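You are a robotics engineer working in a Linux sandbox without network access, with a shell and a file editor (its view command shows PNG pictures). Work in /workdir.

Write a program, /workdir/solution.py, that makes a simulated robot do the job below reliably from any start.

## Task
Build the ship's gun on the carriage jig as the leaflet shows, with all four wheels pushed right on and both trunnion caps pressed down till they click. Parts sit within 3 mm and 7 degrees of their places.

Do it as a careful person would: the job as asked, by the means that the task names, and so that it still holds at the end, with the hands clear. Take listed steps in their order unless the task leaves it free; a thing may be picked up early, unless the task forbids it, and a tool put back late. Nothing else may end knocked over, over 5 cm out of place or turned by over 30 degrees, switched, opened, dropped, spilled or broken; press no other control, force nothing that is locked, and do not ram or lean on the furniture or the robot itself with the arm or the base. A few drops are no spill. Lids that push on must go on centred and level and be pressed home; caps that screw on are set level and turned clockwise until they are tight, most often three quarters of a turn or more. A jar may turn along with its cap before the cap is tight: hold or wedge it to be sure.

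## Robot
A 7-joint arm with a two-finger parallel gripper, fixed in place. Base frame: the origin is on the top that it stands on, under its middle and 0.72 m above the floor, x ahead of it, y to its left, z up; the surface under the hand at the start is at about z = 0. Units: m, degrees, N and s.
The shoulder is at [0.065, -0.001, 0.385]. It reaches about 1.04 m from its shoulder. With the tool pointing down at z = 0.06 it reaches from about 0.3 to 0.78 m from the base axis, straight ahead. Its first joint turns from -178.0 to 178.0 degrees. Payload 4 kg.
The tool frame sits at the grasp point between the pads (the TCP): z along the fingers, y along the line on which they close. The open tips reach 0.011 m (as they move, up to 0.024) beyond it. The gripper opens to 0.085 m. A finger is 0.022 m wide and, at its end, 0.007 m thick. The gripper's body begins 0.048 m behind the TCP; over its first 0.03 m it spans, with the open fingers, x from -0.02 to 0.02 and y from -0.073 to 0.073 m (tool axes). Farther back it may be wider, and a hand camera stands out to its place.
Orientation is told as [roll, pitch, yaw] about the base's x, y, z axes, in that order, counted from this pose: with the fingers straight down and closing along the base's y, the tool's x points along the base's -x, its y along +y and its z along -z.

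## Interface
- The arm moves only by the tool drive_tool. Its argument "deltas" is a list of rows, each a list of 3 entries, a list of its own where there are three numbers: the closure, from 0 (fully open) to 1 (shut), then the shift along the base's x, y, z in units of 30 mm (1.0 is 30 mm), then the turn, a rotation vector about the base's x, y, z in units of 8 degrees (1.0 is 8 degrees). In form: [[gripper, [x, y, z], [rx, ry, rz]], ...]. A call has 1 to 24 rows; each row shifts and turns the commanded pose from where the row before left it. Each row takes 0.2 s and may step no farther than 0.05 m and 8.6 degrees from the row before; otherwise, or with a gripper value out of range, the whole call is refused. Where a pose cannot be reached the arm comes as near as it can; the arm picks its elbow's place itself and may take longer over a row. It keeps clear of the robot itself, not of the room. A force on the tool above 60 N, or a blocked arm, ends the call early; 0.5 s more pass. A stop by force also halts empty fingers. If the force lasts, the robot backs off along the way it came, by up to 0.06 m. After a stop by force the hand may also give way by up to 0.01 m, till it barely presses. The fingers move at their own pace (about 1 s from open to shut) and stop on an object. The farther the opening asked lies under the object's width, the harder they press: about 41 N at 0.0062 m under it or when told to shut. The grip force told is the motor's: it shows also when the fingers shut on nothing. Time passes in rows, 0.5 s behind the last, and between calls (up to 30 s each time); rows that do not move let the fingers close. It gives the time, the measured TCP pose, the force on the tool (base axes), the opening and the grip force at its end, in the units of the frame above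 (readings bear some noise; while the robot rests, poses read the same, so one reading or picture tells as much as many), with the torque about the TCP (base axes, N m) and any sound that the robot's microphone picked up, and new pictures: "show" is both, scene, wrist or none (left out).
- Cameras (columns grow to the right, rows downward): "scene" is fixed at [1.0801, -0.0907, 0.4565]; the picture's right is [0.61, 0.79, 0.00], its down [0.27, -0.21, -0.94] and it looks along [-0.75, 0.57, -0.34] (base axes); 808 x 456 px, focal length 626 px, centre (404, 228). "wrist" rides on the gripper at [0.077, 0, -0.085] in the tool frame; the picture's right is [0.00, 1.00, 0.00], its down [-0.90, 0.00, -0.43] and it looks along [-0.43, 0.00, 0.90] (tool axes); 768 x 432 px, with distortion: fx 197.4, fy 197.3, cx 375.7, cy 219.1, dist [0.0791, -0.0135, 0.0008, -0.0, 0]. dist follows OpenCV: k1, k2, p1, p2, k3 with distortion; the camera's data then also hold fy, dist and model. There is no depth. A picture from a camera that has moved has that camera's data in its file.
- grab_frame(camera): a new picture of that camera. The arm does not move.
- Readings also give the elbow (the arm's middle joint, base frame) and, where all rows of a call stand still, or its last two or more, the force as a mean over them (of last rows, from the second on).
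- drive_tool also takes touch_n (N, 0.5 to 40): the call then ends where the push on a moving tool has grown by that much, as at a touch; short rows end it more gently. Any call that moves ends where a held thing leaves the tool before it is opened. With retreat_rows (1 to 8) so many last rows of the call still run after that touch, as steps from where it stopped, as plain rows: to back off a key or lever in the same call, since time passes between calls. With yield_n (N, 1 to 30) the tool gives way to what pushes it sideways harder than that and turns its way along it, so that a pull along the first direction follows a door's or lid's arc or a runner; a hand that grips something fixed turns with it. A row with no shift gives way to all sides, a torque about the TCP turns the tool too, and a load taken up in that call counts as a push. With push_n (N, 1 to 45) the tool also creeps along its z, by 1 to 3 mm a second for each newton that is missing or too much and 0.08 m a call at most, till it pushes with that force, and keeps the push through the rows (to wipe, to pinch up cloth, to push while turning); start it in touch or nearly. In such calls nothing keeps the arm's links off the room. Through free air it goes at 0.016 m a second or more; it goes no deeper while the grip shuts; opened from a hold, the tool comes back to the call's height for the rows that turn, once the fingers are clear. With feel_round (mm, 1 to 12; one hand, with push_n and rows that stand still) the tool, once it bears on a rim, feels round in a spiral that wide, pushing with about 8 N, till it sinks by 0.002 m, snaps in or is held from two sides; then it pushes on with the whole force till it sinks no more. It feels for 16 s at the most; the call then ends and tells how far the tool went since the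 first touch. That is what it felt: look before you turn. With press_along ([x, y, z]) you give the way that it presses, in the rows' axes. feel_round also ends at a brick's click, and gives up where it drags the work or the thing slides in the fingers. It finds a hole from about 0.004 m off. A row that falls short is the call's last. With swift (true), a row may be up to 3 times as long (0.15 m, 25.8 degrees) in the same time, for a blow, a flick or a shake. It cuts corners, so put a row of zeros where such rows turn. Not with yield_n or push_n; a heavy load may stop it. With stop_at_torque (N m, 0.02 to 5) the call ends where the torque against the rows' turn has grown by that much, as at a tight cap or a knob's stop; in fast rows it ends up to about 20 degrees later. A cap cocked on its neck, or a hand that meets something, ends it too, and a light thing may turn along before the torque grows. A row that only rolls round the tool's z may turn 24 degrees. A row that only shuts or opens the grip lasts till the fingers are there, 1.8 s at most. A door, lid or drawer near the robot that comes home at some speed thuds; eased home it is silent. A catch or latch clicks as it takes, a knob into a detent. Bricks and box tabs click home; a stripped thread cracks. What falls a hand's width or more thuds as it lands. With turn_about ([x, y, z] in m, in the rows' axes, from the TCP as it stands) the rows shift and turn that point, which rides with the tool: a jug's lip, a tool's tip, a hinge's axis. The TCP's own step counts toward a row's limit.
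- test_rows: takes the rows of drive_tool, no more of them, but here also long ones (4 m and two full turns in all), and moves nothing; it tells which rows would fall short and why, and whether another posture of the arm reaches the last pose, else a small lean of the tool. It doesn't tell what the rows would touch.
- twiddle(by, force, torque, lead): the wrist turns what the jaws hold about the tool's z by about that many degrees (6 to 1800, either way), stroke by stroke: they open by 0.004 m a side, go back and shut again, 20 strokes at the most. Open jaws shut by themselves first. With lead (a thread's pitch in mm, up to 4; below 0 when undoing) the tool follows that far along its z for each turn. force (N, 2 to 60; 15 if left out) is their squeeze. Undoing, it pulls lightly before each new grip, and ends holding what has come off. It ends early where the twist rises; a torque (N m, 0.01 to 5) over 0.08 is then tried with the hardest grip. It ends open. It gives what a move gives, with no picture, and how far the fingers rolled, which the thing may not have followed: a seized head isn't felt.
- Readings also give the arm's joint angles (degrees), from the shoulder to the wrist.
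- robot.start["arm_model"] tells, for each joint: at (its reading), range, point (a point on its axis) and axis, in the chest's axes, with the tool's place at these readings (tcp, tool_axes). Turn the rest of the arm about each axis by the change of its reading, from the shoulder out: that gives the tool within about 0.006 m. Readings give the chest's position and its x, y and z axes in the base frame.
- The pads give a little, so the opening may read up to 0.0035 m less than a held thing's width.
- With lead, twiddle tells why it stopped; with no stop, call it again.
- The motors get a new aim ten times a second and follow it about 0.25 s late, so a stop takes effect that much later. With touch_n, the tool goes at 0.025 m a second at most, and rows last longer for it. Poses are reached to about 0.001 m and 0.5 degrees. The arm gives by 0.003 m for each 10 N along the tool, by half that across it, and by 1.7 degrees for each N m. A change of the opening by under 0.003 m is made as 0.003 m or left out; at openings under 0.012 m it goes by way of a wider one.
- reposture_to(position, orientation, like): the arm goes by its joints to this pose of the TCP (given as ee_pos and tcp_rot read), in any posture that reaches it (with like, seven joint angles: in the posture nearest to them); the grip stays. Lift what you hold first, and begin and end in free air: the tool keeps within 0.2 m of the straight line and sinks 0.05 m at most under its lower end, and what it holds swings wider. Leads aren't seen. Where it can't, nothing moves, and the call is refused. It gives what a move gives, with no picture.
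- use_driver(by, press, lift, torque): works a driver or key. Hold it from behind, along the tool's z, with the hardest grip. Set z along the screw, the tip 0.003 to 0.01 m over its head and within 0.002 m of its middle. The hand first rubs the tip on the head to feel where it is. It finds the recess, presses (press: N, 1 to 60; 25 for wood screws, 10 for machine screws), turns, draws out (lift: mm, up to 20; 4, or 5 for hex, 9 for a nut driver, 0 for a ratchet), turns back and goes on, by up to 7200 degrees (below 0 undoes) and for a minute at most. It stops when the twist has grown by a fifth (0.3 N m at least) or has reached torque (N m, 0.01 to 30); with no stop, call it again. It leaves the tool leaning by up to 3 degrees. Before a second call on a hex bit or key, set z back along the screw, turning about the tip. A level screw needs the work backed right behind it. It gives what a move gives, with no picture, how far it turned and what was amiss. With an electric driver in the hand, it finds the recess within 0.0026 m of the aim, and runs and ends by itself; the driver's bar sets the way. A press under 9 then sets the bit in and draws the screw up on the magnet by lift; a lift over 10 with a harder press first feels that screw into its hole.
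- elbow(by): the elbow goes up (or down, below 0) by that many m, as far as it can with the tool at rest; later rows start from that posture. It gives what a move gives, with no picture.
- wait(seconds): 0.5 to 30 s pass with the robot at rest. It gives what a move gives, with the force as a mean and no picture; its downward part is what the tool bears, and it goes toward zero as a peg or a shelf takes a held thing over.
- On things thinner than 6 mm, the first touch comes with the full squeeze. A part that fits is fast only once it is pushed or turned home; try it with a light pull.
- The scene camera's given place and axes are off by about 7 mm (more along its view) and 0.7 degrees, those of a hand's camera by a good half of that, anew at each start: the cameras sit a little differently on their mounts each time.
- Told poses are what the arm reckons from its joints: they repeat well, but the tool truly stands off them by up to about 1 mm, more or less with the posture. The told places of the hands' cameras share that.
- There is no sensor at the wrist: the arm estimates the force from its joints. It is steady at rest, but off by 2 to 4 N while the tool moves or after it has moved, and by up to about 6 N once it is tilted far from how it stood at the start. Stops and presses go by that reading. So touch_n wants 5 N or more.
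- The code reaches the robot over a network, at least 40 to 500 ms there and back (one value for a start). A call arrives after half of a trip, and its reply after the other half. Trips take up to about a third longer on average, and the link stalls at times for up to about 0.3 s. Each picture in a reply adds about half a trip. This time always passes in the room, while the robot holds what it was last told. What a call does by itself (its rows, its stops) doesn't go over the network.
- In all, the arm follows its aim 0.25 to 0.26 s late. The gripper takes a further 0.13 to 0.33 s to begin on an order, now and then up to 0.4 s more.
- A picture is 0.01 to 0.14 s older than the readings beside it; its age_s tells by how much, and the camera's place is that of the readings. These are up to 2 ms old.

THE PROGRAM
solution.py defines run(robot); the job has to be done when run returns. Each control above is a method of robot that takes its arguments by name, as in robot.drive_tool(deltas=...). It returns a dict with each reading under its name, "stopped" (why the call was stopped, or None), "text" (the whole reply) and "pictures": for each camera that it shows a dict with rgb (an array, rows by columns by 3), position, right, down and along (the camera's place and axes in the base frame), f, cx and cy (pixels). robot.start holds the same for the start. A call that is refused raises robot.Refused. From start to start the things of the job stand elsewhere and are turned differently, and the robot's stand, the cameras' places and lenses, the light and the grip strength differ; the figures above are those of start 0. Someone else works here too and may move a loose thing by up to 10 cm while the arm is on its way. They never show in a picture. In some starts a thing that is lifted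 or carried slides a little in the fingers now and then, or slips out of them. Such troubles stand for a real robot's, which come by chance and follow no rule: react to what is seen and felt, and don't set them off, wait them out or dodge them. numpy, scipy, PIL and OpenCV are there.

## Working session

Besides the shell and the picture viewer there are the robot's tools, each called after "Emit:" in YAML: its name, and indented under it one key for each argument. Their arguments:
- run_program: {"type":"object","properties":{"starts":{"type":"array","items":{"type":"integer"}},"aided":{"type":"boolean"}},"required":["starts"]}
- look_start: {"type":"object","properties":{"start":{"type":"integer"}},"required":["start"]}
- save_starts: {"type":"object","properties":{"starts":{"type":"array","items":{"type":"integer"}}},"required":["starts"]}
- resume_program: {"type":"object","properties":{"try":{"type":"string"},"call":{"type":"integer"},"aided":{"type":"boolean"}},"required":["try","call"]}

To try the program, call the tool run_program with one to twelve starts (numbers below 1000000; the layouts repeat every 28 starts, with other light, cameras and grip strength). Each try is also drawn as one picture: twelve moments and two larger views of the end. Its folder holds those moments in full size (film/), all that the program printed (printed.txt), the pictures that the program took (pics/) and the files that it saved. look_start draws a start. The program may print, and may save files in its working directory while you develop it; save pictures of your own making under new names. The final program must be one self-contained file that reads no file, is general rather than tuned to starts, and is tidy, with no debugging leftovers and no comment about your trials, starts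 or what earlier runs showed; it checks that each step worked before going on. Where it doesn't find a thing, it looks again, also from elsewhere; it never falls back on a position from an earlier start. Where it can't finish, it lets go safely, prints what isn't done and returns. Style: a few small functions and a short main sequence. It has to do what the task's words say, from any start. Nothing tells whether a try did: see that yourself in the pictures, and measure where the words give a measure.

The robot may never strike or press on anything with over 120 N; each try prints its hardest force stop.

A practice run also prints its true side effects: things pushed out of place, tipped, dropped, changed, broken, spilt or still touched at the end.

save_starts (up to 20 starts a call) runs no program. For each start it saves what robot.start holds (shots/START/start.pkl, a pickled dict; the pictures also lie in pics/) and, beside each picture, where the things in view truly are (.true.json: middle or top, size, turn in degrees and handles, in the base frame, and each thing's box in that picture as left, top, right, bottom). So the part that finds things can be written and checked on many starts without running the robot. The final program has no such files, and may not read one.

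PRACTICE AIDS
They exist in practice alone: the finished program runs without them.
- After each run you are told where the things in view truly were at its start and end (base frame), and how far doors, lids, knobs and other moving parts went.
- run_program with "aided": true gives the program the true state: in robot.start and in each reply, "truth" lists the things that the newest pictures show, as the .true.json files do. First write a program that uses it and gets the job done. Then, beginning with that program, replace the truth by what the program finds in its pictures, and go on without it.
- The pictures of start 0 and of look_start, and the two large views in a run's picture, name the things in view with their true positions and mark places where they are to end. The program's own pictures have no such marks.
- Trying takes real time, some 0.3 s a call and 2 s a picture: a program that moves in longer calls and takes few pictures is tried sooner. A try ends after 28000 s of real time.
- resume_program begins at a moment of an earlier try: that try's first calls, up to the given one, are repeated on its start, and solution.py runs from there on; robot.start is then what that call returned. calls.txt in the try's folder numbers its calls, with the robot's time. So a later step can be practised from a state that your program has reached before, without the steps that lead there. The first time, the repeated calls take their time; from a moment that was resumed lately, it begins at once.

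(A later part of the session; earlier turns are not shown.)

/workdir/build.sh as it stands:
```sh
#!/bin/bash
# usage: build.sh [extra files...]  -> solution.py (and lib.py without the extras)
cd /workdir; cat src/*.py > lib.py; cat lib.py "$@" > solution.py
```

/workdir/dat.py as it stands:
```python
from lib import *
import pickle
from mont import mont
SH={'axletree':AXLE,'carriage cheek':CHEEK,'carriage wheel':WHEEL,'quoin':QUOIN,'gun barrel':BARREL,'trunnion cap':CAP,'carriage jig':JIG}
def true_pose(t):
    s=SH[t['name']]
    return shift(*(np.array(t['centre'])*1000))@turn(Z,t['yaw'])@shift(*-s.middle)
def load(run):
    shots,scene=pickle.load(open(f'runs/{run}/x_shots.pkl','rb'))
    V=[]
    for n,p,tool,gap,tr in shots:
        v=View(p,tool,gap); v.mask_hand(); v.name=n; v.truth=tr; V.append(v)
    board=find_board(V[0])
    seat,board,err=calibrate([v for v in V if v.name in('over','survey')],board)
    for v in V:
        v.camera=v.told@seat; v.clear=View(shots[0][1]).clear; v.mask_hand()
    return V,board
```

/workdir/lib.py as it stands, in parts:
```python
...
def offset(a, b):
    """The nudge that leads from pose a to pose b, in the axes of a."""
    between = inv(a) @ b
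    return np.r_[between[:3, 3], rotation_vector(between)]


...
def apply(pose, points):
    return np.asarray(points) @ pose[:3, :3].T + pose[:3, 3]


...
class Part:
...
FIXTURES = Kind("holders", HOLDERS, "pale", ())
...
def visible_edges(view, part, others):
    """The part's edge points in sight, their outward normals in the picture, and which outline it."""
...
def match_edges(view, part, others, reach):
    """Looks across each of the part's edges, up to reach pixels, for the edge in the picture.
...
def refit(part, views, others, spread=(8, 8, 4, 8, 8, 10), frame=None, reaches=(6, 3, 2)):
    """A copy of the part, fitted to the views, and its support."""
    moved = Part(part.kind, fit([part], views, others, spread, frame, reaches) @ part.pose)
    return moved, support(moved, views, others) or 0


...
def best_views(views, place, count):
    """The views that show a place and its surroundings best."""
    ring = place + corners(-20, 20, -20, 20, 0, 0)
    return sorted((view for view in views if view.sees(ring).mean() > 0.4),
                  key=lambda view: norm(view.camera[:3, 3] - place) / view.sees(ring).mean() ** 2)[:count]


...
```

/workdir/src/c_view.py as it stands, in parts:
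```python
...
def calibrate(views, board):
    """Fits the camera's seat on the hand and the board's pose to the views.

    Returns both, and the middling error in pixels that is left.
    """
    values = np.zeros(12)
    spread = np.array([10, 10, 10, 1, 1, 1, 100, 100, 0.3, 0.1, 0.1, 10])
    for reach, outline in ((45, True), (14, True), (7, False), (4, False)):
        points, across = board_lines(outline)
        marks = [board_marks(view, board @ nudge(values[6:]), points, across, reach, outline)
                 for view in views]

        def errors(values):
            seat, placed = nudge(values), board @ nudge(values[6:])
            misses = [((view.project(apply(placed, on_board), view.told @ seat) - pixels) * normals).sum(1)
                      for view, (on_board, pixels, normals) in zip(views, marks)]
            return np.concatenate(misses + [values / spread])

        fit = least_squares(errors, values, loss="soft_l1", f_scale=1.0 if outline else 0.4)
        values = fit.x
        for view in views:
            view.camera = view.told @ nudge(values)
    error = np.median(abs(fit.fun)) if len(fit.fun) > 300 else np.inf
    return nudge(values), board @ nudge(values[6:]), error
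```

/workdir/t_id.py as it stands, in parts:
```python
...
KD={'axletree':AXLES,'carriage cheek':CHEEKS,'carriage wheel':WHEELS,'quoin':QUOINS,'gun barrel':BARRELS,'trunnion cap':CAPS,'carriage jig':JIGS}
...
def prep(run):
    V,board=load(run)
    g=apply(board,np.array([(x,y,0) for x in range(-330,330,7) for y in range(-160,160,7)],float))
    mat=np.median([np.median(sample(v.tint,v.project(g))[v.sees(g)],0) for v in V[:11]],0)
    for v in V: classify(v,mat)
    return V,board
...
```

```bash
cd /workdir && sed -i 's/100, 100, 0.3, 0.1, 0.1, 10\]/100, 100, 0.01, 0.1, 0.1, 10]/' src/c_view.py && ./build.sh && cat > t_bias.py <<'E'
from t_id import *
for run in sys.argv[1:]:
    shots,scene=pickle.load(open(f'runs/{run}/x_shots.pkl','rb'))
    V,board=prep(run); print(run,offset(np.eye(4),board).round(2),offset(V[0].told,V[0].camera).round(2), calibrate(V[:11],board)[2])
    truth={(t['name'],tuple(t['centre'][:2])):t for v in V for t in v.truth if t['name'] in KD}.values()
    fx=[Part(FIXTURES,board)]
    for t in sorted(truth,key=lambda t:t['name']):
        if t['tilt']: continue
        k=KD[t['name']]; P=true_pose(t); P[2,3]+=t['foot_top_z'][0]*1000-apply(P,k.shape.hull)[:,2].min()
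        p=Part(k,P); out=[]
        for vs in (best_views(V[11:],p.middle,2),best_views(V[:11],p.middle,4)):
            q,s=refit(p,vs,fx,(3,3,.01,.01,.01,3),reaches=(4,2,2))
            r,s2=refit(q,vs,fx,reaches=(3,2))
            d=[];w=[]
            for v in vs:
                pts,px,n,wt,ds=match_edges(v,q,fx,2); o=visible_edges(v,q,fx)[3]
                d+=list(ds[o&(wt>.3)])
            out.append(f"{s:.2f} {s2:.2f} bias {np.median(d):.2f} {offset(P,q.pose)[[0,1,5]].round(1)} free {offset(q.pose,r.pose).round(1)}")
        print(f"{k.name:13}",*out)
E
python3 t_bias.py 009_start5 009_start4 009_start2
```

```text
009_start5 [ 3.4057e+02  4.0027e+02  9.0100e+00 -1.2000e-01 -3.0000e-02  8.9990e+01] [ 2.38 -1.44  2.15  0.48 -0.32 -0.07] 0.16448528915658667
axletree      0.62 0.65 bias -0.12 [-0.6  0.   0.3] free [ 0.1  0.   0.6  0.2 -0.1 -0.1] 0.64 0.65 bias -0.10 [-0.8  0.4  0.4] free [-0.2 -0.   0.1 -0.2  1.   0. ]
axletree      0.60 0.64 bias -0.07 [ 0.3  0.2 -0.1] free [ 0.1 -0.   0.7  0.  -0.9 -0. ] 0.47 0.49 bias -0.12 [ 0.6 -0.4 -0.4] free [ 0.3  0.4  0.7  0.1 -1.2  0.1]
cheek         0.52 0.67 bias 0.51 [ 0.5 -0.1 -0.3] free [-0.1 -0.6  0.3 -1.4  0.3  0.1] 0.70 0.69 bias 0.18 [ 0.2 -0.5  0. ] free [ 0.  -0.4  0.3 -0.6  0.2 -0.1]
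cheek         0.60 0.63 bias 0.10 [ 0.4 -0.8  0.1] free [-0.2  0.7  0.4  1.   0.4  0.2] 0.63 0.63 bias 0.30 [ 0.5 -0.5 -0. ] free [-0.  -0.5  0.6 -1.5  0.1 -0.2]
jig           0.58 0.66 bias -0.47 [ 0.3 -0.7  0.1] free [ 0.  -0.1 -0.9  0.3  0.  -0.1] 0.55 0.57 bias -0.26 [ 0.4 -0.6 -0.1] free [ 0.   0.1 -0.8 -0.5  0.   0.1]
wheel         0.65 0.64 bias -0.00 [ 0.7 -0.  -0.4] free [-0.1 -0.2  1.  -0.3 -0.5  0. ] 0.59 0.61 bias 0.19 [ 0.1 -0.5 -0.6] free [-0.1 -0.2  0.7 -1.2 -0.2  0.1]
wheel         0.59 0.60 bias 0.36 [ 0.5 -0.6  0.3] free [ 0.1 -0.2 -0.9  0.8 -0.8 -0.2] 0.61 0.59 bias 0.14 [ 0.  -0.4  0.1] free [-0.5  0.2  0.7  0.4  0.1 -0.1]
wheel         0.58 0.61 bias 0.37 [ 0.4 -0.2  0.1] free [ 0.   0.3  1.4  0.2 -0.4  0. ] 0.49 0.49 bias 0.20 [ 0.3 -0.7  0.3] free [-0.1  0.3  0.7  1.1  1.6 -0. ]
wheel         0.70 0.72 bias 0.40 [ 0.9 -0.2 -0.1] free [-0.2  0.3  0.7  0.8  0.3 -0.1] 0.59 0.64 bias -0.05 [ 0.3 -0.1 -0.2] free [-0.6 -0.3  1.3 -0.7  0.1 -0.3]
trunnion cap  0.64 0.62 bias -0.00 [ 0.  -0.5  0.1] free [ 0.3 -0.1  0.9 -0.7 -1.3  0. ] 0.61 0.61 bias -0.07 [ 0.4 -0.6  0.1] free [-0.3  0.   0.5  0.2  0.1 -0. ]
trunnion cap  0.62 0.59 bias 0.07 [ 0.3 -0.6  0.1] free [-0.1 -0.1  0.7 -0.1  1.4  0.1] 0.50 0.55 bias -0.35 [ 0.4 -0.9 -0.4] free [-0.2 -0.2  0.3 -4.6 -0.1 -0.1]
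009_start4 [ 4.0024e+02  4.3937e+02  9.0600e+00 -1.0000e-02  3.0000e-02  1.7997e+02] [ 0.68 -0.95 -4.35 -0.31  0.31 -0.26] 0.14005195527227376
axletree      0.70 0.70 bias 0.01 [0.6 0.7 0.1] free [-0.   0.  -0.   0.1  0.  -0. ] 0.55 0.55 bias -0.04 [0.8 0.5 0.1] free [-0.   0.   0.1  0.4  0.2 -0. ]
axletree      0.69 0.70 bias 0.02 [ 0.1  0.9 -0.2] free [-0.1 -0.  -0.2 -0.2  0.4  0. ] 0.56 0.57 bias -0.08 [ 0.2  1.  -0.1] free [-0.1 -0.1  0.1 -0.1  1.3  0.1]
cheek         0.56 0.64 bias 0.42 [0.2 0.6 0.1] free [ 0.6 -0.3  2.5 -0.8 -1.  -0.2] 0.69 0.69 bias 0.21 [-0.2  0.9  0. ] free [-0.1 -0.2 -0.1 -0.7  0.1 -0.1]
cheek         0.56 0.56 bias -0.03 [-0.5 -0.1 -0. ] free [-0.  -0.   0.1 -0.  -0.1 -0. ] 0.66 0.67 bias 0.30 [-0.1  1.   0. ] free [ 0.  -0.6  0.3 -1.3  0.1 -0.3]
jig           0.55 0.64 bias -0.42 [-0.1  0.1  0.1] free [ 0.1  0.  -1.2  0.7  0.  -0. ] 0.56 0.58 bias -0.33 [-0.2  0.7 -0.1] free [ 0.1  0.3 -1.4 -0.6 -0.1  0. ]
wheel         0.76 0.77 bias 0.18 [ 0.5 -0.5 -0.4] free [-0.3 -0.1  0.7 -0.  -1.2  0.1] 0.60 0.62 bias 0.18 [ 0.3 -0.4 -0.7] free [0.2 0.2 0.8 0.6 0.2 0.1]
wheel         0.64 0.64 bias 0.16 [-0.3  0.3 -0.2] free [ 0.2 -0.   0.8 -1.1  0.9  0.2] 0.59 0.62 bias 0.12 [-0.3  0.7 -0.7] free [-0.3 -0.   0.9  0.  -0.8  0.1]
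wheel         0.68 0.72 bias 0.22 [-0.5  0.8 -0.2] free [ 0.1 -0.2  0.9 -0.5  0.1  0.1] 0.46 0.46 bias 0.14 [-0.1  0.3  0.3] free [-0.2  0.4  0.5  1.6 -0.3 -0.3]
barrel        0.53 0.53 bias -0.16 [-0.5  0.5 -0.1] free [-0.   0.  -0.1 -2.2 -0.  -0. ] 0.53 0.54 bias -0.06 [-0.5  0.4 -0. ] free [-0.2 -0.1  0.3 -3.1 -0.1 -0. ]
quoin         0.79 0.80 bias 0.07 [0.  0.7 0.4] free [-0.   0.   0.3 -0.1 -0.2  0. ] 0.75 0.75 bias -0.04 [-0.   0.5  0.3] free [-0.1  0.   0.4 -0.6  0.9 -0.1]
trunnion cap  0.53 0.52 bias 0.03 [0.2 0.6 0. ] free [-0.2  0.1  0.9 -0.6  1.  -0.2] 0.60 0.60 bias -0.23 [ 0.2  0.4 -0.2] free [-0.7  0.   0.7 -0.2  0.   0. ]
trunnion cap  0.73 0.75 bias 0.13 [-0.   0.6 -0. ] free [-0.  -0.3  0.2 -3.2  0.3 -0.1] 0.51 0.55 bias -0.32 [ 0.5  0.1 -0.5] free [-0.3 -0.3  0.1 -4.2  0.6 -0. ]
009_start2 [2.8966e+02 4.5002e+02 9.0000e+00 1.0000e-02 0.0000e+00 8.9930e+01] [ 0.02  2.63  0.08 -0.17  0.07  0.06] 0.13397310033226806
axletree      0.00 0.00 bias nan [-0.6 -0.4 -0.5] free [-0.  -0.8  0.1  0.2 -0.5 -0.4] 0.60 0.61 bias -0.08 [-0.2 -0.3  0. ] free [ 0.1 -0.   0.2 -0.  -0.9  0. ]
axletree      0.64 0.67 bias -0.09 [0.  0.  0.5] free [ 0.2 -0.1  0.7  0.  -0.6  0. ] 0.00 0.00 bias nan [-0.5 -0.9 -0.2] free [-0.5 -1.7 -0.2 -0.1 -0.1 -1.2]
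cheek         0.52 0.68 bias 0.53 [ 0.4  0.9 -0.5] free [-0.2 -0.7  0.7 -1.5  0.3  0.1] 0.70 0.68 bias 0.16 [0.1 0.6 0. ] free [-0.2 -0.1 -0.1 -0.7  0.1 -0.1]
cheek         0.59 0.58 bias 0.21 [0.2 0.2 0.1] free [-0.3  0.8  0.   1.4  0.6  0.1] 0.64 0.63 bias 0.29 [0.2 0.6 0. ] free [-0.1 -0.4  0.2 -1.3  0.1 -0.2]
jig           0.59 0.65 bias -0.33 [ 0.3 -0.   0.1] free [ 0.   0.  -1.   0.4 -0.1 -0. ] 0.58 0.63 bias -0.31 [ 0.1  0.5 -0. ] free [ 0.1  0.2 -1.2 -0.6 -0.1 -0.1]
wheel         0.64 0.71 bias 0.22 [-0.5  0.2 -0.1] free [ 0.3  0.2  2.   0.1  1.  -0.1] 0.49 0.53 bias 0.34 [-0.1 -0.1 -0.3] free [-0.3  0.1  0.9 -0.5  0.6 -0.2]
wheel         0.66 0.67 bias 0.39 [-0.2  0.1  0.1] free [ 0.1 -0.  -0.2 -0.7  0.7 -0.1] 0.60 0.61 bias 0.19 [-0.1  0.2 -0.2] free [-0.3 -0.2  0.6 -0.2 -1.  -0. ]
wheel         0.47 0.53 bias 0.50 [-0.2  0.4 -0.4] free [-0.1 -0.3  1.4 -0.7 -1.2  0.4] 0.42 0.44 bias 0.17 [ 0.1 -0.   0.2] free [-0.1  0.4  1.1  0.8  0.5 -0.2]
wheel         0.58 0.63 bias 0.47 [ 0.4 -0.2  0.1] free [ 0.4 -0.7  1.6 -0.2 -1.4 -0.6] 0.62 0.62 bias 0.13 [-0.2 -0.2  1.9] free [ 0.2 -0.5  0.7 -0.3 -0.7 -0.2]
barrel        0.49 0.53 bias 0.18 [ 0.3  0.3 -0.1] free [-0.5 -0.  -0.4 -2.2 -1.2  0.1] 0.54 0.55 bias -0.12 [ 0.6 -0.1 -0. ] free [-0.1  0.  -0.  -2.9 -0.2 -0.1]
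quoin         0.80 0.82 bias 0.05 [ 0.4  0.5 -0.5] free [ 0.1 -0.1  0.3 -0.7 -0.7  0.3] 0.63 0.64 bias 0.03 [-0.3  0.4 -0.4] free [-0.1 -0.1  0.1 -0.9  0.8 -0.2]
trunnion cap  0.26 0.30 bias -0.09 [-0.1 -0.2 -0. ] free [-0.   0.5  1.   6.2  6.7  1. ] 0.55 0.55 bias 0.04 [ 0.3  0.  -0.2] free [-1.  -0.   1.3 -0.3 -0.3  0. ]
trunnion cap  0.51 0.58 bias -0.11 [-0.3 -0.3 -0.2] free [-0.6 -0.1  1.2 -2.7  0.1  0.2] 0.47 0.53 bias -0.26 [ 0.3 -0.2 -0.2] free [-0.8 -0.1  1.1 -5.1  0.1 -0.3]
numpy/_core/fromnumeric.py:3860: RuntimeWarning: Mean of empty slice.
  return _methods._mean(a, axis=axis, dtype=dtype,
numpy/_core/_methods.py:144: RuntimeWarning: invalid value encountered in scalar divide
  ret = ret.dtype.type(ret / rcount)
```

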